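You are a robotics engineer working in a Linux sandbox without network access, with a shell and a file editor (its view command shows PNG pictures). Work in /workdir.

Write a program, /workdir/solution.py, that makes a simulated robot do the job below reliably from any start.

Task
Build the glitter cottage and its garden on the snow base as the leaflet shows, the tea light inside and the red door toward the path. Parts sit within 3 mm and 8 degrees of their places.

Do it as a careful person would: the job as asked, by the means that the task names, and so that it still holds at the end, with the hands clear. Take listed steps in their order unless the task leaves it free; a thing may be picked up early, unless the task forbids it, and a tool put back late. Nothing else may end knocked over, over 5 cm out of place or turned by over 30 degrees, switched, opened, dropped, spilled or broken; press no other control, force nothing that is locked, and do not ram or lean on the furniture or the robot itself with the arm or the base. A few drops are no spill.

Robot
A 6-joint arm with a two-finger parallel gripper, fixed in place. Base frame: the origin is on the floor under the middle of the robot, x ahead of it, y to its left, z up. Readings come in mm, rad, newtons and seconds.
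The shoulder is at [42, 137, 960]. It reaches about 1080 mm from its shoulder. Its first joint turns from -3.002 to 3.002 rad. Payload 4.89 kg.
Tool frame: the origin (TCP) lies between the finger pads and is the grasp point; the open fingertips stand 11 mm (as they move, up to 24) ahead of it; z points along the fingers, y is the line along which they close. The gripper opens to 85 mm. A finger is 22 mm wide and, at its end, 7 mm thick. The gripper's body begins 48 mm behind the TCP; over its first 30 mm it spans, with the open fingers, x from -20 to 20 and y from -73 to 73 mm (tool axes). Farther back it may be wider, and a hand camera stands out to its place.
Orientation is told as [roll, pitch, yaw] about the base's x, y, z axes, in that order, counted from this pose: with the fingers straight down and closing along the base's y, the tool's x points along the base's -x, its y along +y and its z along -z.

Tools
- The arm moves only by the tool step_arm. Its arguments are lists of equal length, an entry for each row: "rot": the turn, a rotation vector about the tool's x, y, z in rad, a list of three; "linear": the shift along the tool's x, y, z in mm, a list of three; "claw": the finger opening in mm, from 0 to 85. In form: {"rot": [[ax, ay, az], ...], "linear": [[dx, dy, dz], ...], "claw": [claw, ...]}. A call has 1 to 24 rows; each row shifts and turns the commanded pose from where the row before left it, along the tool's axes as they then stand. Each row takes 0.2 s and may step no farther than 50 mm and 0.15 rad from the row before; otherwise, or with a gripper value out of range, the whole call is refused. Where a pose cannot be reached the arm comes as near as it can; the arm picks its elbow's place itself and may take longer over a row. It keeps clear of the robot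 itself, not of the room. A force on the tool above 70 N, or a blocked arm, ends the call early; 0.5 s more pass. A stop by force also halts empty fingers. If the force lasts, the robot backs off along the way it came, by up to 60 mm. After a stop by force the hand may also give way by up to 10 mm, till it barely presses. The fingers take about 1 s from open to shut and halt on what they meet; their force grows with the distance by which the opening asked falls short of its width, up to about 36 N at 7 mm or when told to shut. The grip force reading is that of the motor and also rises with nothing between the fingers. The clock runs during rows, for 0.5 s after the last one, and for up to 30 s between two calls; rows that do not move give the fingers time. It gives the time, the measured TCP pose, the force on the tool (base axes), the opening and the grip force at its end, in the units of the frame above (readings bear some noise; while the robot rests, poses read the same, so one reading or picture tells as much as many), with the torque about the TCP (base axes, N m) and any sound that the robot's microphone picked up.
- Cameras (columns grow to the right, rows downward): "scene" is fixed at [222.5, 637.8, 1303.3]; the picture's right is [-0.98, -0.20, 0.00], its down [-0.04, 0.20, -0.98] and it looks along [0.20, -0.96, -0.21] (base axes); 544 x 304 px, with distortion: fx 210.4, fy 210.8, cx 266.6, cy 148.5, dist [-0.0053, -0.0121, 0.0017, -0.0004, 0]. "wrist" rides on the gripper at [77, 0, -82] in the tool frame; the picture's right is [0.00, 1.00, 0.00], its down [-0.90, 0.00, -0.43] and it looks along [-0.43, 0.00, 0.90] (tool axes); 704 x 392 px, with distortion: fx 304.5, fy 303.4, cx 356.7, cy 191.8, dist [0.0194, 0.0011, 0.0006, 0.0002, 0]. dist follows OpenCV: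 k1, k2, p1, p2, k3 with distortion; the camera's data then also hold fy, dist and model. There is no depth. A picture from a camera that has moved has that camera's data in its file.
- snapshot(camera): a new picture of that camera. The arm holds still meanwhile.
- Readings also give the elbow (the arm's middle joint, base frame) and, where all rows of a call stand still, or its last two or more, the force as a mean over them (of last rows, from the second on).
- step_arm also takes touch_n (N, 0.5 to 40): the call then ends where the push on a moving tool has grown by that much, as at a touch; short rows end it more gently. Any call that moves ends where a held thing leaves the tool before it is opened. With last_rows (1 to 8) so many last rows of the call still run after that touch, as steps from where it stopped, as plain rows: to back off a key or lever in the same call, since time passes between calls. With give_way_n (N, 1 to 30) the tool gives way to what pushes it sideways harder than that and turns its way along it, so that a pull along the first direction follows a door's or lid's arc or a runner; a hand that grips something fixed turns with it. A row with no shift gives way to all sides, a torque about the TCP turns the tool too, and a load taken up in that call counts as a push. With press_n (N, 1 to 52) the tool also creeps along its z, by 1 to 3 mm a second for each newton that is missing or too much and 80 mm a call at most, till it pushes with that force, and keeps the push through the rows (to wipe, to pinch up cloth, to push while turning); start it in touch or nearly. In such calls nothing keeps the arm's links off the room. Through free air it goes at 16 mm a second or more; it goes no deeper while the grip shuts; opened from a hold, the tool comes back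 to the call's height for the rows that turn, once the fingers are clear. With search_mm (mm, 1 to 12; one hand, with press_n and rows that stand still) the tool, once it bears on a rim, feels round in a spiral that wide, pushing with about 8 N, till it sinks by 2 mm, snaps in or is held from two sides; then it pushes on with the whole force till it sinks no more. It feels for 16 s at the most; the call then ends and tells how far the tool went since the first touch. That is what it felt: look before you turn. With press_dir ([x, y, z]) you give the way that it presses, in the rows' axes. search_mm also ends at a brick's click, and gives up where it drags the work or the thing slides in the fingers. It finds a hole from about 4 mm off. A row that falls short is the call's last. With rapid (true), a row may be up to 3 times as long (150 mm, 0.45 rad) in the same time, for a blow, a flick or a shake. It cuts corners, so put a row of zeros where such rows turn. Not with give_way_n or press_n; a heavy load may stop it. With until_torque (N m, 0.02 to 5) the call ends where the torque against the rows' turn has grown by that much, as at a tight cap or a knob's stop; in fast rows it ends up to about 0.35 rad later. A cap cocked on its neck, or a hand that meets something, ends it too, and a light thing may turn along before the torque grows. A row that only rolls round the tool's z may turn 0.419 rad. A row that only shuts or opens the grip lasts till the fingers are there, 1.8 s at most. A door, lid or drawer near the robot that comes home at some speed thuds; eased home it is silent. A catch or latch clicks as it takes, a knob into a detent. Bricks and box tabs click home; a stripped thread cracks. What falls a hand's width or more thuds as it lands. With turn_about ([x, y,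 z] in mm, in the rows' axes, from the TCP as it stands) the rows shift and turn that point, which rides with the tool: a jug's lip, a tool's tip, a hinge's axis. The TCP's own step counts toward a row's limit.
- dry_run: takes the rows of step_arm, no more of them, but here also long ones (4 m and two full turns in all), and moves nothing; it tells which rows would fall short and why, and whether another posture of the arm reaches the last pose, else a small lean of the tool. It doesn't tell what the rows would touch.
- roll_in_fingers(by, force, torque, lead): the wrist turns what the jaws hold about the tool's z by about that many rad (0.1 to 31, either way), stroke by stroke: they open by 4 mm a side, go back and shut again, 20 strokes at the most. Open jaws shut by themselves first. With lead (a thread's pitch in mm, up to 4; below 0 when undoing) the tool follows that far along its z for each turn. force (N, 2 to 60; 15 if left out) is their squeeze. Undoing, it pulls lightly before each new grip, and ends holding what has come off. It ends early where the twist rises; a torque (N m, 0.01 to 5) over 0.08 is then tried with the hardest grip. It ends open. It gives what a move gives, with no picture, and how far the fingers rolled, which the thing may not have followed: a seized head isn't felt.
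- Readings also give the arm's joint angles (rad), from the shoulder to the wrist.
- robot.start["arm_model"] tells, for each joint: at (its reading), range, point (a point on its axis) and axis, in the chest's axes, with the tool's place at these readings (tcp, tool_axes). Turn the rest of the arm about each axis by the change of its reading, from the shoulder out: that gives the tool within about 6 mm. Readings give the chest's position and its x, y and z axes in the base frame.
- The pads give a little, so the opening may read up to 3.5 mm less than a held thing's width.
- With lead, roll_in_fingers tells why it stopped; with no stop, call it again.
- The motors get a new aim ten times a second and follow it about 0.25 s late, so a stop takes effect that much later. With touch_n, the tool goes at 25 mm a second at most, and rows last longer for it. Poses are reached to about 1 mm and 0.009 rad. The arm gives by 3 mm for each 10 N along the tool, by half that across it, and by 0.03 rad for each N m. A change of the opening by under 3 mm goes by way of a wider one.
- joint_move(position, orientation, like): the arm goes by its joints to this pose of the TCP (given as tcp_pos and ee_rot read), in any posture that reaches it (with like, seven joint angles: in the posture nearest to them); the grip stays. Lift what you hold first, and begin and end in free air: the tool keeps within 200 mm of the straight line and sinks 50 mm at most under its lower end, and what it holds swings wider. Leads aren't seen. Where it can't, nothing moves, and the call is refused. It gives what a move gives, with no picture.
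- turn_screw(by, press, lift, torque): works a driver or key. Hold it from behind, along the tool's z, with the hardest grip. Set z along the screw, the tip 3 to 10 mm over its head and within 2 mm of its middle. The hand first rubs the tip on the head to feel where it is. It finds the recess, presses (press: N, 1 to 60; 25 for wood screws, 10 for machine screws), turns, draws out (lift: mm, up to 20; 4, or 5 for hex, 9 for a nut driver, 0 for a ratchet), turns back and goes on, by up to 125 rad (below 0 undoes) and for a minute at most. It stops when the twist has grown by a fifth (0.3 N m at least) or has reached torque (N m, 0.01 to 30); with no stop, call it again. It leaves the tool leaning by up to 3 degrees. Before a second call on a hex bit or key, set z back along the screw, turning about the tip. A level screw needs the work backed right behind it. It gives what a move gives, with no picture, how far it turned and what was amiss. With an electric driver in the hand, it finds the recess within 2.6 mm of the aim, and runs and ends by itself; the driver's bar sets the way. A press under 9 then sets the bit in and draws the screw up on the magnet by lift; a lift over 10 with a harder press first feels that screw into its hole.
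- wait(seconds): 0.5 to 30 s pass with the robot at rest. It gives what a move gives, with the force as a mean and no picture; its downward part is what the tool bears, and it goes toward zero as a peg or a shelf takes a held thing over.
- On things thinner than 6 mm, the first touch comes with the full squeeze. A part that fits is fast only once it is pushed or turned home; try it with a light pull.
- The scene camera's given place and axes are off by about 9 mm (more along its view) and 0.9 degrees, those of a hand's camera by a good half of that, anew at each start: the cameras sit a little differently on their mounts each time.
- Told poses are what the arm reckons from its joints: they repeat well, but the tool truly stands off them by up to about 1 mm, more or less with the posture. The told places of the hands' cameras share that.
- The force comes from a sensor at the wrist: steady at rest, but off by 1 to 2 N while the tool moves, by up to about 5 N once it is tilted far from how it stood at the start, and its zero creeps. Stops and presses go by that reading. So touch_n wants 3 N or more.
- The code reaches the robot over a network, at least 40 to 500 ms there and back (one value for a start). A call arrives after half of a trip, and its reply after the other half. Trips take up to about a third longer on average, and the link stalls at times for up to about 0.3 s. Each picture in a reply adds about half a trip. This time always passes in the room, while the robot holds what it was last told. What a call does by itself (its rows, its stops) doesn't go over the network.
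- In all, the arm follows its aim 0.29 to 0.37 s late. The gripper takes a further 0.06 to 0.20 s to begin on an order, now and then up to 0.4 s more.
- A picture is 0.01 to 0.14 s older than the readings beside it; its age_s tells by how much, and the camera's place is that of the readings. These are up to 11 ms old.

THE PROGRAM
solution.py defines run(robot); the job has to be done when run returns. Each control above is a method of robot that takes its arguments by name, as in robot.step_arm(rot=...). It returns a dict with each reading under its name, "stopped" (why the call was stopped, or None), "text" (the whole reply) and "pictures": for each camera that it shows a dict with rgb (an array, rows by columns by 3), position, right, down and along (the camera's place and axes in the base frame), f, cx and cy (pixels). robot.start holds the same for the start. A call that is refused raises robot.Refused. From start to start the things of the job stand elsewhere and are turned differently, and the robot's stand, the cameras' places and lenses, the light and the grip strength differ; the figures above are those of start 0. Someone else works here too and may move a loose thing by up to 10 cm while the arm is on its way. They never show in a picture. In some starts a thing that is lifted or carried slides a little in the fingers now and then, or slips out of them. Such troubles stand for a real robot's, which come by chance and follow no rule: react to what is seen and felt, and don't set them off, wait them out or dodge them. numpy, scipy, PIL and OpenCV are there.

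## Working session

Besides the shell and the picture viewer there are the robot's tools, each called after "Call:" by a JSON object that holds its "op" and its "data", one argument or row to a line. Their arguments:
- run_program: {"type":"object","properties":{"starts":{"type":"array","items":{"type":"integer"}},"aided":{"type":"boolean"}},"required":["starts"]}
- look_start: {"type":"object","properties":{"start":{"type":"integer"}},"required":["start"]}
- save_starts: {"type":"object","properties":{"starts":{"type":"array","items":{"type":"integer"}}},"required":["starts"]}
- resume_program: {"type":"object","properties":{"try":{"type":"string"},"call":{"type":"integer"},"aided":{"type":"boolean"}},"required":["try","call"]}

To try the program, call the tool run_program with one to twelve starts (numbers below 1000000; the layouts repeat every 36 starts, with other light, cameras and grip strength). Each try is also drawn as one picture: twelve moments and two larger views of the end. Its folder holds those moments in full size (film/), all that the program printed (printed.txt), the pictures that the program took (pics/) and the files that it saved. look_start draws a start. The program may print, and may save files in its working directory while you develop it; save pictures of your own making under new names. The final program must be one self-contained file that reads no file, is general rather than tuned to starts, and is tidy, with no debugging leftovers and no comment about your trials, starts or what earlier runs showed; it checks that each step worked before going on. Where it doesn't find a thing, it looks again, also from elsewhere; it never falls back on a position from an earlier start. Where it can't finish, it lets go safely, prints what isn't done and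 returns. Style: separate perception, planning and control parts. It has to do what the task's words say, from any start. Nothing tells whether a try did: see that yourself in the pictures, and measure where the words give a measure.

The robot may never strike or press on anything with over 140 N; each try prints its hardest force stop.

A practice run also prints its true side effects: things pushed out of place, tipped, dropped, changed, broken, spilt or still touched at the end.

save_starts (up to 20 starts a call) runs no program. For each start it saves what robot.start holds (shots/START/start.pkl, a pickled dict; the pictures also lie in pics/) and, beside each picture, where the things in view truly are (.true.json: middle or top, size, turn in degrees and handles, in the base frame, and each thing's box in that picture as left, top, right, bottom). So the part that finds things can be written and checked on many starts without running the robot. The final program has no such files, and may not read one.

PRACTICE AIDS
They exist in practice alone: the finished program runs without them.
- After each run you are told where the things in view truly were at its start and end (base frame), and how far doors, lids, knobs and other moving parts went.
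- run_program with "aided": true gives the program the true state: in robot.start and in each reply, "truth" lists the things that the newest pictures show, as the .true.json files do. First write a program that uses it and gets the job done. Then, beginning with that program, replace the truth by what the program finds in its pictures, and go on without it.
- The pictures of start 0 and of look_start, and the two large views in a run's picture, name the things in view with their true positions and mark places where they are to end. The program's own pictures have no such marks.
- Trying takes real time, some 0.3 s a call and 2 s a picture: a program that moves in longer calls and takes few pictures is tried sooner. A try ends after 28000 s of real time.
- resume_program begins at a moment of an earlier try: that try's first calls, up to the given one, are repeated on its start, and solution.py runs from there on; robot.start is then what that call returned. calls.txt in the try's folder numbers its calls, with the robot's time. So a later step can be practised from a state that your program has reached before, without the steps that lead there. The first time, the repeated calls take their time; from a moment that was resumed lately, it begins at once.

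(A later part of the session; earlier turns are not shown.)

```bash
cd /workdir && cat src/78_hands.py src/80_job.py dev/wrap.py
```

```text
class Handling:
    """Picks parts up, puts them down, and slides the base and the rack; each checked by sight and by feel."""

    # Where to aim, beside the place that the pictures give, when a part has met the rim of its seat.
    SLOT_AIMS = ((0, 0), (0, 0), (0, 0.4), (0, -0.4), (0.6, 0), (-0.6, 0), (0, 0.8), (0, -0.8))
    GROOVE_AIMS = tuple((0, across) for across in (0, 0.6, -0.6, 1.2, -1.2, 1.8, -1.8, 2.4, -2.4))
    HOLE_AIMS = ((0, 0), (0, 0)) + tuple(0.6 * heading(angle)[:2] for angle in turns(6)[[0, 3, 1, 4, 2, 5]])
    HOVER = 4.5

    def __init__(self, cell):
        self.cell, self.arm, self.scene = cell, cell.arm, cell.scene
        self.wary = False

    def confirm_surroundings(self, view):
        """Something unexpected in view is worth a new survey, but not twice in a row."""
        self.wary = not self.wary and self.scene.changed(view)
        if self.wary:
            raise Surprise("something on the table has moved")

    def confirm_held(self, view, clean):
        cell = self.cell
        if cell.grasp.measure(view, self.scene.things(cell.held), clean) < 0.25 and not cell.grasp.jammed:
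            cell.grasp.jammed = True
            raise Trouble(f"the {cell.held.name} does not sit in the hand as it should")
        cell.expect()

    def reach_down(self, hand, grip, rise):
        """From above a pose of the hand, lines the open fingers up and goes down to it by feel."""
        arm, way = self.arm, way_up(hand)
        middle, closing = apply(inverse(grip.pose), grip.middle), unit(hand[:2, 1])
        self.cell.expect(arm.correct(shifted(hand, way * rise)))
        rise = (arm.pose - hand)[2, 3] / way[2]
        arm.settle(middle, apply(hand, middle) + way * rise,
                   np.array([np.array([-closing[1], closing[0]]) / (0.7 if grip.edgewise else 1.2), closing / 0.4]))
        tips = [apply(hand, fingers_shape(round(opening)).corners) for opening in (arm.claw, grip.width)]
        gap, shut_gap = ((corners[:, 2] - self.scene.floor(corners)).min() / way[2] for corners in tips)
        if not -1 < shut_gap < 3.5:
            return self.cell.expect(arm.shift(-way * rise, 8, touch_n=6))
        self.cell.expect(arm.shift(-way * (rise - 3), 8, touch_n=6))
        arm.shift(-way * (3 + gap + 3), 0.6, touch_n=3)
        touched = arm.touched
        note("  floor", gap, (arm.pose - hand)[2, 3], touched, arm.force)  #DBG
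        self.cell.expect(arm.shift(way * (gap if touched else gap + 3), 3, rest=2))

    def withdraw(self, rise):
        """Goes up and clear, as far as the arm gets."""
        self.arm.aim = self.arm.pose
        self.arm.shift(way_up(self.arm.pose) * rise, 8)

    def pick(self, part, grip):
        cell, arm, holder = self.cell, self.arm, part.holder
        lift = max(22, part.seat.depth + 8 if part.seat else 0)
        rise = overhead(part.solid, part.rest, grip)
        arm.claw = grip.ajar
        cell.travel(shifted(part.rest @ grip.pose, rise * way_up(part.rest @ grip.pose)))
        views = [cell.look()]
        for thing in filter(None, (holder, part)):
            cell.confirm(thing, views)
        self.confirm_surroundings(views[0])
        if part.groove is not None:
            arm.claw = max(grip.ajar, 2 * abs(apply(inverse(part.rest), part.corners)[:, 1]).max() + 8)
        try:
            self.reach_down(part.rest @ grip.pose, grip, rise)
            views.append(cell.look())
            cell.confirm(part, views, 2)
            arm.grip(grip.squeeze)
            note("  gripped", arm.opening, arm.reply["finger_force"], arm.force, off(part.rest @ grip.pose, arm.pose))  #DBG
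            if not arm.holding or abs(arm.opening - grip.width) > 4:
                raise Trouble(f"the fingers did not close on the {part.name}")
        except Trouble:
            part.failed_grips.append(grip)
            arm.grip(max(grip.ajar, arm.opening))
            self.withdraw(rise)
            raise
        cell.grasp, part.holder, part.seat = Grasp(part, grip, arm.pose), None, None
        cell.grasp.measure(cell.look(), self.scene.things(part), clean=True, lifted=False)
        cell.expect(arm.shift(UP * lift, 5))
        view = cell.look()
        seen = cell.grasp.measure(view, self.scene.things(part), clean=True) > 0.25
        if not (seen and cell.grasp.firm) or holder and not self.scene.refit(holder, [view], 3):
            arm.shift(UP * -lift, 2, touch_n=5)
            self.let_go(grip.ajar, rise + lift)
            part.forget()
            raise Surprise(f"the {part.name} did not come up as it should")
        part.failed_grips.clear()

    def let_go(self, opening, rise):
        self.cell.grasp = None
        self.arm.grip(opening)
        self.withdraw(rise)

    def set_down(self):
        """Lowers the held part right where it is till it bears on something, and lets go."""
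        self.lower(self.arm.pose[2, 3] - self.scene.table.height, 4)
        self.let_go(self.cell.grasp.grip.ajar, 80)

    def put(self, place, goal):
        """Takes the held part to a goal, which is given in the frame of the place's holder if it has one."""
        cell, arm, grasp, part, holder = self.cell, self.arm, self.cell.grasp, self.cell.held, place.holder

        def target():
            return holder.pose @ goal if holder else goal

        cell.travel(raised(target(), place.depth + 30) @ inverse(grasp.pose))
        view = cell.look()
        if holder:
            cell.confirm(holder, [view])
        self.confirm_held(view, clean=True)
        self.confirm_surroundings(view)
        opening = max(grasp.grip.ajar - 4, min(grasp.grip.width + 8, WIDE_OPEN))
        hand = target() @ inverse(grasp.pose)
        if place.seat and not grasp.firm or not cell.motion.passable([hand], cell.motion.bodies(opening), self.scene.things(part), 0):
            raise Trouble(f"the {part.name} has slid too far in the fingers")
        try:
            if holder:
                self.insert(place, target)
            else:
                cell.expect(arm.correct(raised(hand, 22), 10))
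                self.lower(27, 3)
        except Trouble:
            self.withdraw(place.depth + 30)
            raise
        part.pose, part.holder, part.seat = (place.after.pose if place.after else target()), holder, place.seat
        self.let_go(opening, max(place.depth + 30, overhead(part.solid, target(), grasp.grip)))
        view = cell.look()
        if holder:
            cell.confirm(holder, [view], 3)
        cell.confirm(part, [view], 4 if holder else 8)
        note("  seated", off(target(), part.pose))  #DBG

    def lower(self, distance, force):
        """Lowers the held part by this distance, or till it bears on something; tells whether it does."""
        self.cell.expect(self.arm.shift(UP * -distance, 1.2, touch_n=force, rest=3), touch_is_fine=True)
        return self.arm.touched

    def line_up(self, place, target, aim):
        """Brings the held part just over its guides, by the pictures of both."""
        cell, arm, grasp, kind = self.cell, self.arm, self.cell.grasp, self.cell.held.kind
        for reach in (2, 1.5):
            view = cell.look()
            cell.confirm(place.holder, [view], reach)
            self.confirm_held(view, clean=False)
            axes = (place.holder.pose @ place.seat.pose if place.seat else place.holder.pose)[:2, :2].T
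            hand = raised(target(), place.depth + self.HOVER) @ inverse(grasp.pose)
            distance, angle = gap_between(hand, arm.pose)
            if angle > 0.012 or distance > 2.5:
                cell.expect(arm.correct(hand, 10))
            heights = apply(target(), kind.solid.corners)[:, 2]
            foot = kind.solid.corners[heights < heights.min() + 0.5].mean(0)
            tolerance = (1, 0.2) if not place.seat else (0.3, 0.1) if kind.flat else (0.5, 0.5) if kind is ROOF else (0.18, 0.18)
            if not arm.settle(apply(grasp.pose, foot), apply(target(), foot) + np.r_[aim @ axes, 0],
                              axes / np.array(tolerance)[:, None]):
                break
        cell.expect()

    def insert(self, place, target):
        """Lowers the held part into its guides; where it meets their rim, it lifts and aims again."""
        cell, arm, grasp = self.cell, self.arm, self.cell.grasp

        def height():
            return (arm.pose @ grasp.pose - target())[2, 3]

        def hover(beside=0 * UP):
            return shifted(target(), beside + UP * (place.depth + self.HOVER)) @ inverse(grasp.pose)

        if not place.seat:
            cell.expect(arm.correct(raised(hover(5.5 * place.holder.pose[:3, 1]), 22), 10))
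            if self.lower(22 + self.HOVER + 5, 2.5):
                note("  rail", height() - place.depth)  #DBG
                grasp.shift_by(arm.pose[2, :3] * (place.depth - height() - 0.5))
            cell.expect(arm.shift(UP * (place.depth + self.HOVER - height()), 2))
        cell.expect(arm.correct(hover(), 5, touch_n=5), touch_is_fine=True)
        aims = self.GROOVE_AIMS if not place.seat else self.SLOT_AIMS if cell.held.kind.flat else self.HOLE_AIMS
        for aim in np.array(() if arm.touched else aims):
            self.line_up(place, target, aim)
            cell.expect(arm.follow([], rest=2))
            free = arm.force
            if place.depth:
                self.lower(height() - place.depth + 2.5, 12 if place.seat else 3)
            note("  entry", aim, height(), arm.force - free)  #DBG
            if (arm.force - free)[2] < 2.5:
                self.lower(height() + 2, 6 if place.seat else 3)
                note("  down", height(), arm.force - free)  #DBG
                if height() < np.clip(place.depth - 3, 2.5, 7):
                    return
            note("  JAM")  #DBG
            cell.expect(arm.shift(UP * (max(place.depth - height(), 0) + self.HOVER + 0.5), 2))
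        grasp.jammed = True
        raise Trouble(f"the {cell.held.name} does not go into its place")

    def transfer(self, transfer):
        place = transfer.place
        goal = inverse(place.holder.pose) @ transfer.goal if place.holder else transfer.goal
        if not self.cell.grasp:
            self.pick(transfer.part, transfer.grip)
        self.put(place, goal)

    def slide(self, slide):
        cell, arm, thing, grip = self.cell, self.arm, slide.thing, slide.grip
        arm.claw = grip.ajar
        cell.travel(raised(thing.pose @ grip.pose, 50))
        view = cell.look()
        cell.confirm(thing, [view])
        self.confirm_surroundings(view)
        try:
            self.reach_down(thing.pose @ grip.pose, grip, 50)
            arm.grip(grip.squeeze)
            note("  slide grip", arm.opening, arm.reply["finger_force"], arm.force)  #DBG
            hold = inverse(thing.pose) @ arm.aim
            cell.expect(arm.follow([pose @ hold for pose in line_of_poses(thing.pose, slide.goal, 4, 0.025)], touch_n=15))
            note("  slid", arm.opening, arm.reply["finger_force"], arm.force)  #DBG
            self.scene.move(thing, slide.goal)
        finally:
            self.let_go(grip.ajar, 50)
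        cell.confirm(thing, [cell.look()], 8)


# =============================================================================
# The job
# =============================================================================

class Job:
    """Fills the seats in the leaflet's order; after any trouble it looks at everything again and plans anew."""

    PATIENCE = 30   # what may be spent on one seat: a move costs 1, a trouble 1 more, and an impasse 5 more

    def __init__(self, robot):
        self.cell = Cell(robot)
        self.scene = self.cell.scene
        self.planner = Planner(self.cell.motion)
        self.handling = Handling(self.cell)
        self.homes = {}
        self.calibrated = self.surveyed = self.inspected = False

    @property
    def open_seats(self):
        return [seat for seat in LEAFLET_ORDER if not self.scene.is_filled(seat)]

    def home(self, thing):
        return self.homes.get(thing, thing.pose)

    def transfer(self, transfer):
        note("  plan", transfer.part.name, transfer.cost, np.degrees(np.arccos(min(1, -transfer.grip.pose[2, 2]))), transfer.grip.width,  #DBG
             "seat" if transfer.place.seat else transfer.goal[:3, 3])  #DBG
        self.handling.transfer(transfer)

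    def clear_away(self, part, away_from):
        transfer = self.planner.errand(part).aside([away_from])
        if not transfer:
            raise Impasse(f"the {part.name} is in the way of the {away_from.name}")
        self.transfer(transfer)

    def slide(self, slide):
        """Slides the base or the rack, or else first takes away one of the parts in its way."""
        self.homes.setdefault(slide.thing, slide.thing.pose)
        if slide.blockers:
            return self.clear_away(slide.blockers[0], slide.thing.at(slide.goal))
        note("  plan slide", slide.thing.name, off(slide.thing.pose, slide.goal))  #DBG
        self.handling.slide(slide)

    def rack_return(self):
        """The slide that puts the rack back, if it was moved and is no longer needed nearer."""
        rack, home = self.scene.rack, self.home(self.scene.rack)
        distance, angle = gap_between(rack.pose, home)
        orderly = all(part.pose is not None and part.standing for part in self.scene.parts if part.kind.flat)
        if (distance > 8 or angle > 0.06) and orderly and self.planner.plates_in_reach(home, 8):
            return self.planner.slide_to(rack, home)
        return None

    def put_down(self, seat=None):
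        """Takes the held part to the seat if it is gripped well enough for that, else to any safe place."""
        part, grasp = self.cell.held, self.cell.grasp
        errand = self.planner.errand(part)
        ready = seat and part.kind is seat.kind and grasp.grip.precise and grasp.firm and not (grasp.jammed or part.faceless)
        transfer = ready and errand.held(grasp.actual, seat) or errand.held(grasp.actual)
        if not transfer:
            raise Impasse(f"there is no place to put the {part.name} down")
        self.transfer(transfer)

    def fill(self, seat):
        """Makes one move toward filling a seat. What has fallen, or lies on the base, comes first."""
        scene, planner = self.scene, self.planner
        loose = [part for part in scene.parts if part.pose is not None and not part.home]
        strays = [part for part in loose if scene.on_base(part)]
        parts = [part for part in loose if part.kind is seat.kind]
        if strays and strays[0] not in parts:
            return self.clear_away(strays[0], scene.base)
        parts = strays[:1] or [part for part in parts if not part.standing] or parts
        if not parts:
            raise Impasse(f"the {seat.kind.name} is not in sight")
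        slide = self.rack_return() if scene.riders(scene.base) or strays else planner.base_slide(self.home(scene.base))
        if slide:
            return self.slide(slide)
        for part in parts:
            if part.faceless and part.standing:
                self.cell.find_nose(part)
        transfer = planner.direct(parts, seat)
        slide = not transfer and seat.kind.flat and parts[0].standing and planner.rack_slide(self.home(scene.rack))
        if slide:
            return self.slide(slide)
        transfer = transfer or planner.staged(parts, seat) or planner.unblocking(parts, seat)
        if transfer:
            return self.transfer(transfer)
        slide = not strays and planner.base_slide(self.home(scene.base))
        if not slide:
            raise Impasse(f"the arm finds no way to bring the {seat.kind.name} to its place")
        self.slide(slide)

    def advance(self):
        """Does the next thing that there is to do."""
        seat = next(iter(self.open_seats), None)
        if not self.calibrated:
            self.cell.calibrate(self.cell.find_table())
            self.calibrated = True
        elif not self.surveyed:
            self.cell.survey()
            self.surveyed = True
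        elif self.cell.grasp:
            self.put_down(seat)
        elif seat:
            self.fill(seat)
        elif slide := self.rack_return():
            self.slide(slide)
        else:
            self.inspected = self.surveyed = self.cell.inspect()

    def build(self):
        """Works till the build has passed its inspection, or patience with one seat runs out. Gives the last trouble."""
        spent, reason = np.zeros(len(LEAFLET_ORDER) + 1), "too many moves"
        while not self.inspected:
            left = len(self.open_seats)
            if spent[left] >= self.PATIENCE:
                return reason
            if not spent[left]: note("==", self.open_seats[0].kind.name if left else "end", self.cell.arm.reply["clock"])  #DBG
            try:
                spent[left] += 1 if self.surveyed else 0.1
                self.advance()
            except (Trouble, ValueError) as trouble:
                note("TROUBLE", trouble, _tb.format_exc() if isinstance(trouble, ValueError) else "")  #DBG
                spent[left] += 5 if isinstance(trouble, Impasse) else 1
                self.surveyed &= bool(self.cell.grasp) and not isinstance(trouble, Surprise)
                reason = str(trouble)
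        return None

    def finish(self):
        """Sets down what is still held, and takes the hand away."""
        for step in (self.put_down, self.handling.set_down, self.cell.stand_clear):
            if self.calibrated and (self.cell.grasp or step == self.cell.stand_clear):
                with contextlib.suppress(Trouble):
                    step()

    def run(self):
        reason = self.build()
        self.finish()
        if reason:
            print(f"Stopped: {reason}.")
        for seat in self.open_seats:
            print(f"Not done: the {seat.kind.name} is not in its place.")
        rack = self.scene.rack
        if rack in self.homes and rack.pose is not None and gap_between(rack.pose, self.homes[rack])[0] > 30:
            print("Not done: the rack is not back where it stood.")


def run(robot):
    Job(robot).run()


import pickle as _pk, time as _time, traceback as _tb
np.set_printoptions(precision=2, suppress=True, linewidth=200)
_LOG = []; _NOTES = []
def note(*a):
    _NOTES.append(f"[{len(_LOG)}] " + " ".join("%.2f" % x if isinstance(x, (float, np.floating)) else str(x) for x in a))
    if a[0] == "TROUBLE" and sum("TROUBLE" in n for n in _NOTES) >= _MOST: raise KeyboardInterrupt("too many troubles")
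    if _ECHO: print(_NOTES[-1])
_ECHO = False; _MOST = 30
def off(a, b):
    s = as_six(inverse(a) @ b)
    return "(%.2f %.2f %.2f | %.0f %.0f %.0f)" % (*s[:3], *(1000 * s[3:]))
def _strip(r):
    r = dict(r); r["pictures"] = {k: {a: b for a, b in p.items() if a != "rgb"} for k, p in (r.get("pictures") or {}).items()}
    return r
class _Rec:
    def __init__(s, r): s._r = r; s.start = r.start; s.Refused = r.Refused
    def __getattr__(s, n):
        def f(**k):
            r = getattr(s._r, n)(**k); _LOG.append((n, k, _strip(r)))
            if r.get("stopped") or r.get("sound"): note("   !!", r.get("stopped"), r.get("sound"))
            return r
        return f
_STATES = {}
def _state(c):
    sc = c.scene; big = [sc.base, sc.rack, sc.leaflet]; g = c.grasp; t = sc.table
    return dict(mount=c.arm.mount.copy(), hand=c.arm.pose, opening=c.arm.opening, grey=c.arm.view.grey, gain=c.arm.view.gain,
                table=t and (t.pose, t.half, t.walled_side, t.wall_gaps), poses=[x.pose for x in big + sc.parts],
                holders=[big.index(p.holder) if p.holder else None for p in sc.parts],
                seats=[LEAFLET_ORDER.index(p.seat) if p.seat else None for p in sc.parts],
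                grasp=g and dict(part=sc.parts.index(g.part), grip=dict(vars(g.grip)), pose=g.pose, anchor=g.anchor), by=[f.name for f in _tb.extract_stack()[-6:-2]])
_look = Cell.look
def _look_noted(c):
    v = _look(c); _STATES[len(_LOG)] = _state(c); return v
Cell.look = _look_noted
_DROP = 0.3; _dropped = set(); _skip = set(); _rng = []
_travel = Cell.travel
def _travel_dropping(c, goal):
    if not _rng: _rng.append(np.random.default_rng(int(abs(c.start["tcp_pos"][0] * 1000 + c.start["tcp_pos"][1] * 10)) + _SEED))
    if c.grasp and c.held not in _dropped and _tb.extract_stack()[-2].name == "put":
        _dropped.add(c.held)
        route = _rng[0].random() < _DROP and c.motion.route(c.arm.pose, goal, c.arm.opening, c.load)
        if route:
            k = int(_rng[0].integers(1, len(route))); c.go(route[:k], rest=0); note("DROP", c.held.name, c.held.centre)
            c.arm.claw = c.grasp.grip.width + 5; c.arm.follow(route[k:k + 3], rest=3); p = c.held; c.grasp = None; p.forget()
            raise Surprise(f"the {p.name} was dropped")
    _travel(c, goal)
Cell.travel = _travel_dropping
_build = Job.build
def _build_on(j):
    while True:
        r = _build(j)
        if not (r and _DROP and j.open_seats): return r
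        s = j.open_seats[0]; i = LEAFLET_ORDER.index(s); note("SKIP", s.kind.name, r); print("SKIP", s.kind.name, r[:60])
        if j.cell.grasp: j.finish()
        _skip.update(LEAFLET_ORDER[i:6] if 0 < i < 3 else [s])
Job.build = _build_on
Job.open_seats = property(lambda j: [s for s in LEAFLET_ORDER if not j.scene.is_filled(s) and s not in _skip])
_inspect = Cell.inspect
Cell.inspect = lambda c: True if _skip else _inspect(c)
_SEED = 0
_run = run
def run(robot):
    try: _run(_Rec(robot))
    except BaseException:
        note(_tb.format_exc()); print(_tb.format_exc()[-90:])
    finally:
        _pk.dump((_strip(robot.start), _LOG), open("log.pkl", "wb")); _pk.dump(_STATES, open("states.pkl", "wb")); open("notes.txt", "w").write("\n".join(_NOTES) + "\n")
        print("cpu", round(_time.process_time()))
```

```bash
cd /workdir && cat src/55_plan.py src/60_task.py
```

```text
class Motion:
    """Chooses viewpoints and ways that the arm can reach and that keep clear of everything."""

    AMPLE = 25.0
    FLAT_GAIN = 4.0     # the heights of the table, the base and the rack are so much surer than other places

    def __init__(self, kinematics, scene):
        self.kinematics, self.scene = kinematics, scene

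    def arm_spheres(self, poses):
        """Centres of spheres of 50 mm radius that cover the wrist and the forearm."""
        links = self.kinematics.solve(poses)[2]
        centre, wrist, elbow, tool = links["centre"], links["wrist"], links["elbow"], poses[:, :3, 2]
        corner = centre - self.kinematics.wrist_link * links["link"]
        return np.stack([centre + 60 * tool, centre, centre - 25 * tool, (centre + corner) / 2, corner,
                         corner - 25 * links["link"], (corner + wrist) / 2, wrist, wrist - 8 * links["lateral"]]
                        + [wrist + share * (elbow - wrist) for share in (0.15, 0.3, 0.5, 0.75, 1)], 1)

    def room(self, poses, bodies, obstacles):
        """For each pose of the hand, how near the arm and the bodies on it (solid, pose in hand) come to anything."""
        poses = np.asarray(poses).reshape(-1, 4, 4)
        spheres = self.arm_spheres(poses)
        room = np.minimum(self.AMPLE, self.scene.table.wall_room(spheres).min(1) - 50)
        for thing in obstacles:
            near = norm(spheres - thing.centre) < thing.solid.radius + 50 + self.AMPLE
            if near.any():
                np.minimum.at(room, near.nonzero()[0], thing.solid.distance(apply(inverse(thing.pose), spheres[near])) - 50)
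        for solid, place in bodies:
            placed = poses @ place
            corners = solid.corners @ placed[:, :3, :3].transpose(0, 2, 1) + placed[:, None, :3, 3]
            room = np.minimum(room, self.scene.table.wall_room(corners).min(1))
            room = np.minimum(room, self.FLAT_GAIN * (corners[..., 2].min(1) - self.scene.table.height))
            low, high = corners.min(1) - self.AMPLE, corners.max(1) + self.AMPLE
            for thing in obstacles:
                probes, back = apply(thing.pose, thing.solid.probes), inverse(thing.pose)
                gain = self.FLAT_GAIN if thing.solid in (self.scene.base.solid, self.scene.rack.solid) else 1
                near = (low < probes.max(0)).all(1) & (high > probes.min(0)).all(1) & (room > 0)
                for index in near.nonzero()[0]:
                    inside = probes[((probes > low[index]) & (probes < high[index])).all(1)]
                    gap = min(solid.distance(apply(inverse(placed[index]), inside)).min(initial=self.AMPLE),
                              thing.solid.distance(apply(back, corners[index])).min())
                    room[index] = min(room[index], gain * gap)
        return room

    def bodies(self, opening, held=None):
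        """The hand, and the held part as (part, its pose in the hand)."""
        return [(hand_shape(round(opening)), np.eye(4))] + ([(held[0].solid, held[1])] if held else [])

    def passable(self, poses, bodies, obstacles, margin):
        if not self.kinematics.reachable(poses, 3).all():
            return False
        turning = abs(np.diff(self.kinematics.solve(poses)[0], axis=0))
        return turning.max(initial=0) < 1 and self.room(poses, bodies, obstacles).min() > margin

    def exits(self, pose, bodies, obstacles, level):
        """Yields ways from a pose up to where the hand and its load are above a level."""
        lowest = min(apply(pose @ place, solid.corners)[:, 2].min() for solid, place in bodies)
        needed = max(0.0, level - lowest)
        margin = np.clip(self.room(pose, bodies, obstacles)[0] - 2, 0.5, 8)
        inward = unit((self.kinematics.origin - pose[:3, 3]) * [1, 1, 0])
        middle = unit((self.scene.table.point(-1.3, 0) - pose[:3, 3]) * [1, 1, 0])
        pulls = [0 * UP] + [way * length for length in (30, 70, 130, 220) for way in (inward, middle)]
        for extra, pull in itertools.product((0, 70), pulls):
            for share in (0.7, 0.35, 0.0) if pull.any() and needed else (0.0,):
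                bend, end = raised(pose, share * needed), shifted(pose, UP * (needed + extra) + pull)
                way = [pose] + (line_of_poses(pose, bend, 20) if share else []) + line_of_poses(bend, end, 20)
                if self.passable(way[1:], bodies, obstacles, margin):
                    yield way
                    break

    def route_above(self, level, start, goal, bodies, obstacles, tries, margin):
        """Poses that lead up from the start, across above a level, and down to the goal; or None."""
        outs, ins = (self.exits(pose, bodies, obstacles, level) for pose in (start, goal))
        ways_out, ways_in = [], []
        for _ in range(tries):
            ways_out += itertools.islice(outs, 1)
            ways_in += itertools.islice(ins, 1)
            pairs = [(out, back) for out in ways_out[-1:] for back in ways_in] + [
                (out, back) for out in ways_out[:-1] for back in ways_in[-1:]]
            for out, back in pairs:
                least = min(margin, self.room([out[-1], back[-1]], bodies, obstacles).min() - 1)
                crossings = [line_of_poses(out[-1], back[-1], 30)] * (len(bodies) > 1) + [self.kinematics.sweep(out[-1], back[-1])]
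                for crossing in crossings:
                    if self.passable(crossing, bodies, obstacles, least):
                        return out[1:] + out[-1:] + crossing + back[::-1]
        return None

    def route(self, start, goal, opening, held=None):
        """Poses that lead from start to goal: over the top of everything, or with a load as low as is safe; or None."""
        bodies, obstacles = self.bodies(opening, held), self.scene.things(*([held[0]] if held else []))
        height = self.scene.table.height
        top = 22 + max((part.corners[:, 2].max() for part in obstacles if isinstance(part, Part)), default=height + 105)
        for level in [level for level in (height + 48, height + 88) if held and level < top] + [top]:
            route = self.route_above(level, start, goal, bodies, obstacles, *((14, 15) if level == top else (1, 20)))
            if route:
                return route
        return None

    def viewpoints(self, target, distances, tilts, mount, headroom):
        """Reachable, clear poses of the empty hand from which the camera looks at a target."""
        poses, hand, table = [], hand_shape(WIDE_OPEN), self.scene.table
        for distance, tilt, azimuth, roll in itertools.product(distances, tilts, turns(12) + table.yaw, turns(8)):
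            sight = heading(azimuth) * np.sin(tilt) - UP * np.cos(tilt)
            rotation = turn(sight * roll) @ hand_rotation(azimuth, tilt - CAMERA_SLANT)
            pose = frame(target - sight * distance - rotation @ mount[:3, 3], rotation)
            if rotation[2, 2] < -0.62 and apply(pose, hand.corners)[:, 2].min() > table.height + headroom:
                poses.append(pose)
        poses = np.reshape(poses, (-1, 4, 4))
        poses = poses[self.comfortable(poses, 15)]
        return poses[self.room(poses, self.bodies(WIDE_OPEN), self.scene.things()) >= self.AMPLE]

    def overlook(self, eye, target, mount):
        """The hand's pose with the camera at eye, or as near to it as the arm gets, looking at the target."""
        for _ in range(30):
            sight = target - eye
            yaw = self.scene.table.yaw + np.clip(wrap(np.arctan2(sight[1], sight[0]) - self.scene.table.yaw), -0.6, 0.6)
            rotation = hand_rotation(yaw, np.arctan2(sight @ heading(yaw), -sight[2]) - CAMERA_SLANT)
            pose = frame(eye - rotation @ mount[:3, 3], rotation)
            if self.comfortable(pose, 15)[0]:
                break
            eye = eye + 15 * unit((self.kinematics.origin - eye) * [1, 1, 0.3])
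        return pose

    def comfortable(self, poses, spare=5.0):
        """Whether poses are reached with something to spare in every joint."""
        joints = self.kinematics.solve(poses)[0]
        return self.kinematics.reachable(poses, spare) & (abs(joints[:, 5]) < 2.85) & (abs(joints[:, 4] - np.pi / 2) < 1.1)

    def strain(self, hands, shape, rises, obstacles, spare=5.0):
        """For poses of the hand, and the ways up from them: a cost for tight reach and room; inf where it fails."""
        hands = np.asarray(hands)
        lifted = [hands.copy() for _ in rises]
        cost = np.zeros(len(hands))
        for poses, rise in zip(lifted, rises):
            poses[:, :3, 3] += rise * way_up(hands)
            cost[~self.comfortable(poses, spare)] = np.inf
        for poses in lifted:
            live = np.isfinite(cost)
            if live.any():
                room = self.room(poses[live], [(shape, np.eye(4))], obstacles)
                reach = self.kinematics.solve(poses[live])[1]
                cost[live] = np.maximum(cost[live], np.where(room > 2, 8 / np.maximum(room, 1) + 3 / reach, np.inf))
        return cost


@dataclass(eq=False)
class Place:
    """A pose at which a part can be taken or let go."""
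    pose: np.ndarray
    alike: int = 1          # in how many turns about its own z the part may be put here
    depth: float = 0.0      # how far it goes down in guides
    holder: Thing = None
    seat: Seat = None
    after: "Place" = None   # where it tips to when let go
    cost: float = 0.0
    strains: dict = field(default_factory=dict)


@dataclass
class Transfer:
    """A part, how it is gripped, and the place and the pose that it is taken to."""
    part: Part
    grip: Grip
    place: Place
    goal: np.ndarray
    cost: float


def overhead(solid, pose, grip):
    """How far above a grip the fingertips are clear of the thing."""
    return max(45.0, apply(pose, solid.corners)[:, 2].max() - apply(pose, grip.middle)[2] + 17)


def resting(solid, rotation, spot):
    """The pose with this rotation in which a solid's middle is over a spot and its lowest corner as high."""
    corners = solid.corners @ rotation.T
    return frame(spot - np.r_[(rotation @ solid.centre)[:2], corners[:, 2].min()], rotation)


class Errand:
    """Plans the transfers of one part among given obstacles."""

    def __init__(self, motion, part, obstacles, spare=5.0):
        self.motion, self.scene, self.spare = motion, motion.scene, spare
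        self.part, self.kind, self.obstacles = part, part.kind, obstacles

    def strain(self, place, row):
        """What each grip of a row costs at a place."""
        grip = row[0]
        if grip not in place.strains:
            top = max(overhead(self.kind.solid, place.pose, grip), place.depth + 30)
            place.strains[grip] = self.motion.strain([place.pose @ turn.pose for turn in row], hand_shape(
                grip.ajar, round(grip.width)), (0, 20, top), self.obstacles, self.spare)
        return place.strains[grip]

    def along(self, row, taking, place):
        """The cheapest transfer to a place by a grip of this row, each of which costs so much to take."""
        steps = np.arange(0, len(row), len(row) // place.alike)
        costs = taking[:, None] + self.strain(place, row)[(np.arange(len(row))[:, None] + steps) % len(row)]
        index, step = np.unravel_index(costs.argmin(), costs.shape)
        goal = spun(place.pose, turns(len(row))[steps[step]])
        return Transfer(self.part, row[index], place, goal, costs.min() + place.cost)

    def between(self, source, place):
        """The cheapest transfer from one place to another, or None."""
        best, ceiling = None, np.inf
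        for row in self.kind.rows:
            costs = np.array([grip.cost + 2 * self.part.failed_grips.count(grip) for grip in row])
            if costs.min() + place.cost + 0.7 < ceiling and (row[0].precise or not place.seat):
                costs += self.strain(source, row)
                if np.isfinite(costs).any():
                    transfer = self.along(row, costs, place)
                    if transfer.cost < ceiling:
                        best, ceiling = transfer, transfer.cost
        return best

    def seat_place(self, seat):
        base = self.scene.base
        return Place(base.pose @ seat.pose, self.kind.alike, seat.depth, base, seat)

    def spots(self, avoid=(), count=8):
        """Roomy spots on the table that the arm reaches with ease, the best first, each with a cost."""
        table = self.scene.table
        spots = np.array([table.point(*shares) for shares in itertools.product(np.linspace(-1, 1, 27), np.linspace(-1, 1, 37))])
        room = np.min([thing.solid.distance(apply(inverse(thing.pose), spots + UP * rise)) - 50 * (thing in avoid)
                       for thing in self.obstacles + list(avoid) for rise in (6, 22)], axis=0)
        room = np.minimum(room - norm((self.kind.solid.high - self.kind.solid.low)[:2]) / 2, 1.5 * (table.margin(spots) - 50))
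        far = norm((spots - self.motion.kinematics.origin)[:, :2])
        costs = np.where(room > 8, 25 / np.clip(room, 8, 80), np.inf) + (
            np.maximum(far - 820, 0) + np.maximum(520 - far, 0) + np.maximum(170 - table.wall_room(spots), 0)) / 100
        costs += norm(spots - self.part.centre) / 1500
        for _ in range(count):
            best = costs.argmin()
            if np.isfinite(costs[best]):
                yield spots[best], costs[best]
                costs[norm(spots - spots[best]) < 55] = np.inf

    def stops(self, avoid=()):
        """Places on the way to a seat, in three tiers: upright, half way up, and lying as the part lies now."""
        kind, solid, rack = self.kind, self.kind.solid, self.scene.rack
        spots, tiers = list(self.spots(avoid)), ([], [], [])
        if kind.flat:
            for groove, tier in itertools.product(GROOVES if rack.pose is not None else (), (0, 1)):
                corner_first = turn([0, tier * np.pi / 2 + 0.04, 0])
                pose = rack.pose @ resting(solid, corner_first, np.array([0, groove, RACK_FLOOR]))
                if self.part.at(raised(pose, 10)).gap([thing for thing in self.obstacles if thing is not rack], 10) > 6:
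                    tiers[tier].append(Place(pose, 2, RACK_GROOVE_DEPTH, rack))
        else:
            for spot, cost in spots:
                standing = Place(upright(*spot, yaw_of(self.scene.base.pose)), kind.sides, cost=cost)
                tiers[0].append(standing)
                tiers[1].extend(Place(resting(solid, turn(UP * yaw) @ turn([0, 0.5, 0]), spot), kind.sides,
                                      after=standing, cost=cost) for yaw in turns(8) if kind in (TEA_LIGHT, ROOF))
        rotation = self.part.pose[:3, :3]
        axis = 1 if kind.flat else np.argmax(abs(rotation[2]))
        level = swing(rotation[:, axis] * np.sign(rotation[2, axis]), UP) @ rotation
        if not self.part.standing:
            tiers[2].extend(Place(resting(solid, turn(UP * yaw) @ level, spot), cost=cost)
                            for spot, cost in spots[:3] for yaw in turns(8))
        return tiers

    def direct(self, seat):
        """The transfer straight to the seat, or None."""
        ready = self.part.standing and not self.part.faceless
        return self.between(Place(self.part.rest), self.seat_place(seat)) if ready else None

    def staged(self, seat):
        """The first of several transfers that end at the seat, or None."""
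        here, goal, tiers = Place(self.part.rest), self.seat_place(seat), self.stops()

        @lru_cache(maxsize=None)
        def leads_on(place, tier):
            return bool(self.between(place.after or place, goal)) or any(
                self.between(place.after or place, stop) and leads_on(stop, lower)
                for lower in range(tier) for stop in tiers[lower])

        for tier, stops in enumerate(tiers):
            for transfer in sorted(filter(None, (self.between(here, stop) for stop in stops)), key=lambda t: t.cost):
                if leads_on(transfer.place, tier):
                    return transfer
        return None

    def aside(self, avoid):
        """A transfer to anywhere away from these things, or None."""
        here = Place(self.part.rest)
        for stops in self.stops(avoid):
            transfers = list(filter(None, (self.between(here, stop) for stop in stops)))
            if transfers:
                return min(transfers, key=lambda transfer: transfer.cost)
        return None

    def held(self, grip, seat=None):
        """A transfer of the part as it is held: to the seat if one is given, else to any stop; or None."""
        row = [grip.spun(yaw) for yaw in turns(self.kind.sides)]
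        taking = np.where(np.arange(len(row)) == 0, 0, np.inf)
        anyhow = (Place(resting(self.kind.solid, turn(UP * yaw) @ self.part.pose[:3, :3], spot))
                  for spot, _ in self.spots() for yaw in turns(8))
        places = [self.seat_place(seat)] if seat else itertools.chain(*self.stops(), anyhow)
        return next((transfer for transfer in (self.along(row, taking, place) for place in places)
                     if np.isfinite(transfer.cost)), None)


@dataclass
class Slide:
    """The base or the rack, how it is gripped, and the pose that it is slid to."""
    thing: Thing
    grip: Grip
    goal: np.ndarray
    blockers: list


class Planner:
    """Chooses what to move next, and where to."""

    def __init__(self, motion):
        self.motion, self.scene = motion, motion.scene

    def errand(self, part, *ignored, spare=5.0):
        return Errand(self.motion, part, self.scene.things(part, *ignored), spare)

    def direct(self, parts, seat):
        return min(filter(None, (self.errand(part).direct(seat) for part in parts)), key=lambda t: t.cost, default=None)

    def staged(self, parts, seat):
        return next(filter(None, (self.errand(part).staged(seat) for part in parts)), None)

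    def unblocking(self, parts, seat):
        """A transfer that takes a loose neighbour out of the way of a part or its seat, or None."""
        for part in parts:
            ends = [part, part.at(self.scene.base.pose @ seat.pose)]
            loose = [other for other in self.scene.parts if other.pose is not None and not other.home and other is not part]
            near = sorted(loose, key=lambda other: other.gap(ends))[:4]
            for count in range(1, len(near) + 1):
                errand = self.errand(part, *near[:count])
                if errand.direct(seat) or errand.staged(seat):
                    return next(filter(None, (self.errand(other).aside(ends) for other in near[:count][::-1])), None)
        return None

    def slide_to(self, thing, goal):
        """How the base or the rack is slid to a goal, once the loose parts in its way are gone; or None."""
        scene, riders = self.scene, self.scene.riders(thing)
        way = [thing.at(pose) for pose in line_of_poses(thing.pose, goal, 12, 0.08)]
        others = scene.things(thing, *riders)
        blockers = [other for other in others if other.gap(way, 10) < min(6.0, other.gap([thing], 10) - 1)]
        if scene.table.margin(goal[:3, 3]) < 65 or any(not isinstance(part, Part) or part.holder for part in blockers):
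            return None
        grips = BASE_GRIPS if thing is scene.base else RACK_GRIPS
        costs = np.zeros(len(grips))
        for pose in (thing.pose, goal):
            obstacles = scene.assembly(thing, pose)[1:] + [other for other in others if other not in blockers]
            costs += [self.motion.strain([pose @ grip.pose], hand_shape(grip.ajar), (0, 25, 50), obstacles)[0] for grip in grips]
        return Slide(thing, grips[costs.argmin()], goal, blockers) if np.isfinite(costs.min()) else None

    def slide_till(self, thing, home, wanted, distances, yaws, modest):
        """The slide that takes the base or the rack least far from home, so that wanted(its pose) holds; or None."""
        moves = [(distance + 150 * abs(yaw) + 200 * (distance > modest), distance, angle, yaw) for distance in distances
                 for angle in np.linspace(np.pi / 2, 3 * np.pi / 2, 9)[:9 if distance else 1] for yaw in yaws]
        best, ceiling = None, np.inf
        for cost, distance, angle, yaw in sorted(moves):
            goal = spun(shifted(home, distance * heading(self.scene.table.yaw + angle)), yaw)
            slide = cost < ceiling and wanted(goal) and self.slide_to(thing, goal)
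            if slide and cost + 50 * len(slide.blockers) < ceiling:
                best, ceiling = slide, cost + 50 * len(slide.blockers)
        return best

    def seats_in_reach(self, base_pose, spare):
        """Whether, with the base there, the hand gets to each seat once the seats before it are taken."""
        scene = self.scene
        seated = [Part(seat.kind.name, seat.kind.solid, base_pose @ seat.pose, seat.kind) for seat in LEAFLET_ORDER]
        for crowded, (index, seat) in itertools.product((False, True), enumerate(LEAFLET_ORDER)):
            obstacles = [scene.base.at(base_pose), scene.leaflet] + seated[:index] if crowded else []
            errand, place = Errand(self.motion, seated[index], obstacles, spare), Place(seated[index].pose, depth=seat.depth)
            if not any(np.isfinite(errand.strain(place, row)).any() for row in seat.kind.rows if row[0].precise):
                return False
        return True

    def plates_in_reach(self, rack_pose, spare):
        """Whether, with the rack there, the plates that stand in it can go straight to their seats, each in its turn."""
        scene, rack = self.scene, self.scene.rack
        waiting = dict(zip(scene.riders(rack), scene.assembly(rack, rack_pose)[1:]))

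        def in_reach(part, seat):
            others = [plate for other, plate in waiting.items() if other is not part]
            errand = Errand(self.motion, part, [scene.leaflet, rack.at(rack_pose)] + others, spare)
            return errand.between(Place(rack_pose @ inverse(rack.pose) @ part.rest), errand.seat_place(seat))

        for seat in filter(lambda seat: not scene.is_filled(seat), LEAFLET_ORDER):
            parts = [part for part in waiting if part.kind is seat.kind and part.standing]
            taken = next((part for part in parts if in_reach(part, seat)), None)
            if parts and not taken:
                return False
            waiting.pop(taken, None)
        return True

    def base_slide(self, home):
        """A slide that brings all seats within reach; None if they are, or if there is none."""
        base = self.scene.base
        if self.seats_in_reach(base.pose, 9):
            return None
        return self.slide_till(base, home, lambda pose: self.seats_in_reach(pose, 13), (0, 15, 25, 35, 44, 60, 80),
                               np.radians((0, 7, -7, 14, -14, 21, -21)), modest=45)

    def rack_slide(self, home):
        """A slide that brings all plates within reach; None if they are, or if there is none."""
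        rack = self.scene.rack
        if self.plates_in_reach(rack.pose, 5):
            return None
        return self.slide_till(rack, home, lambda pose: self.plates_in_reach(pose, 9), range(0, 150, 15),
                               np.radians((0, 8, -8, 16, -16, 25, -25)), modest=100)
```

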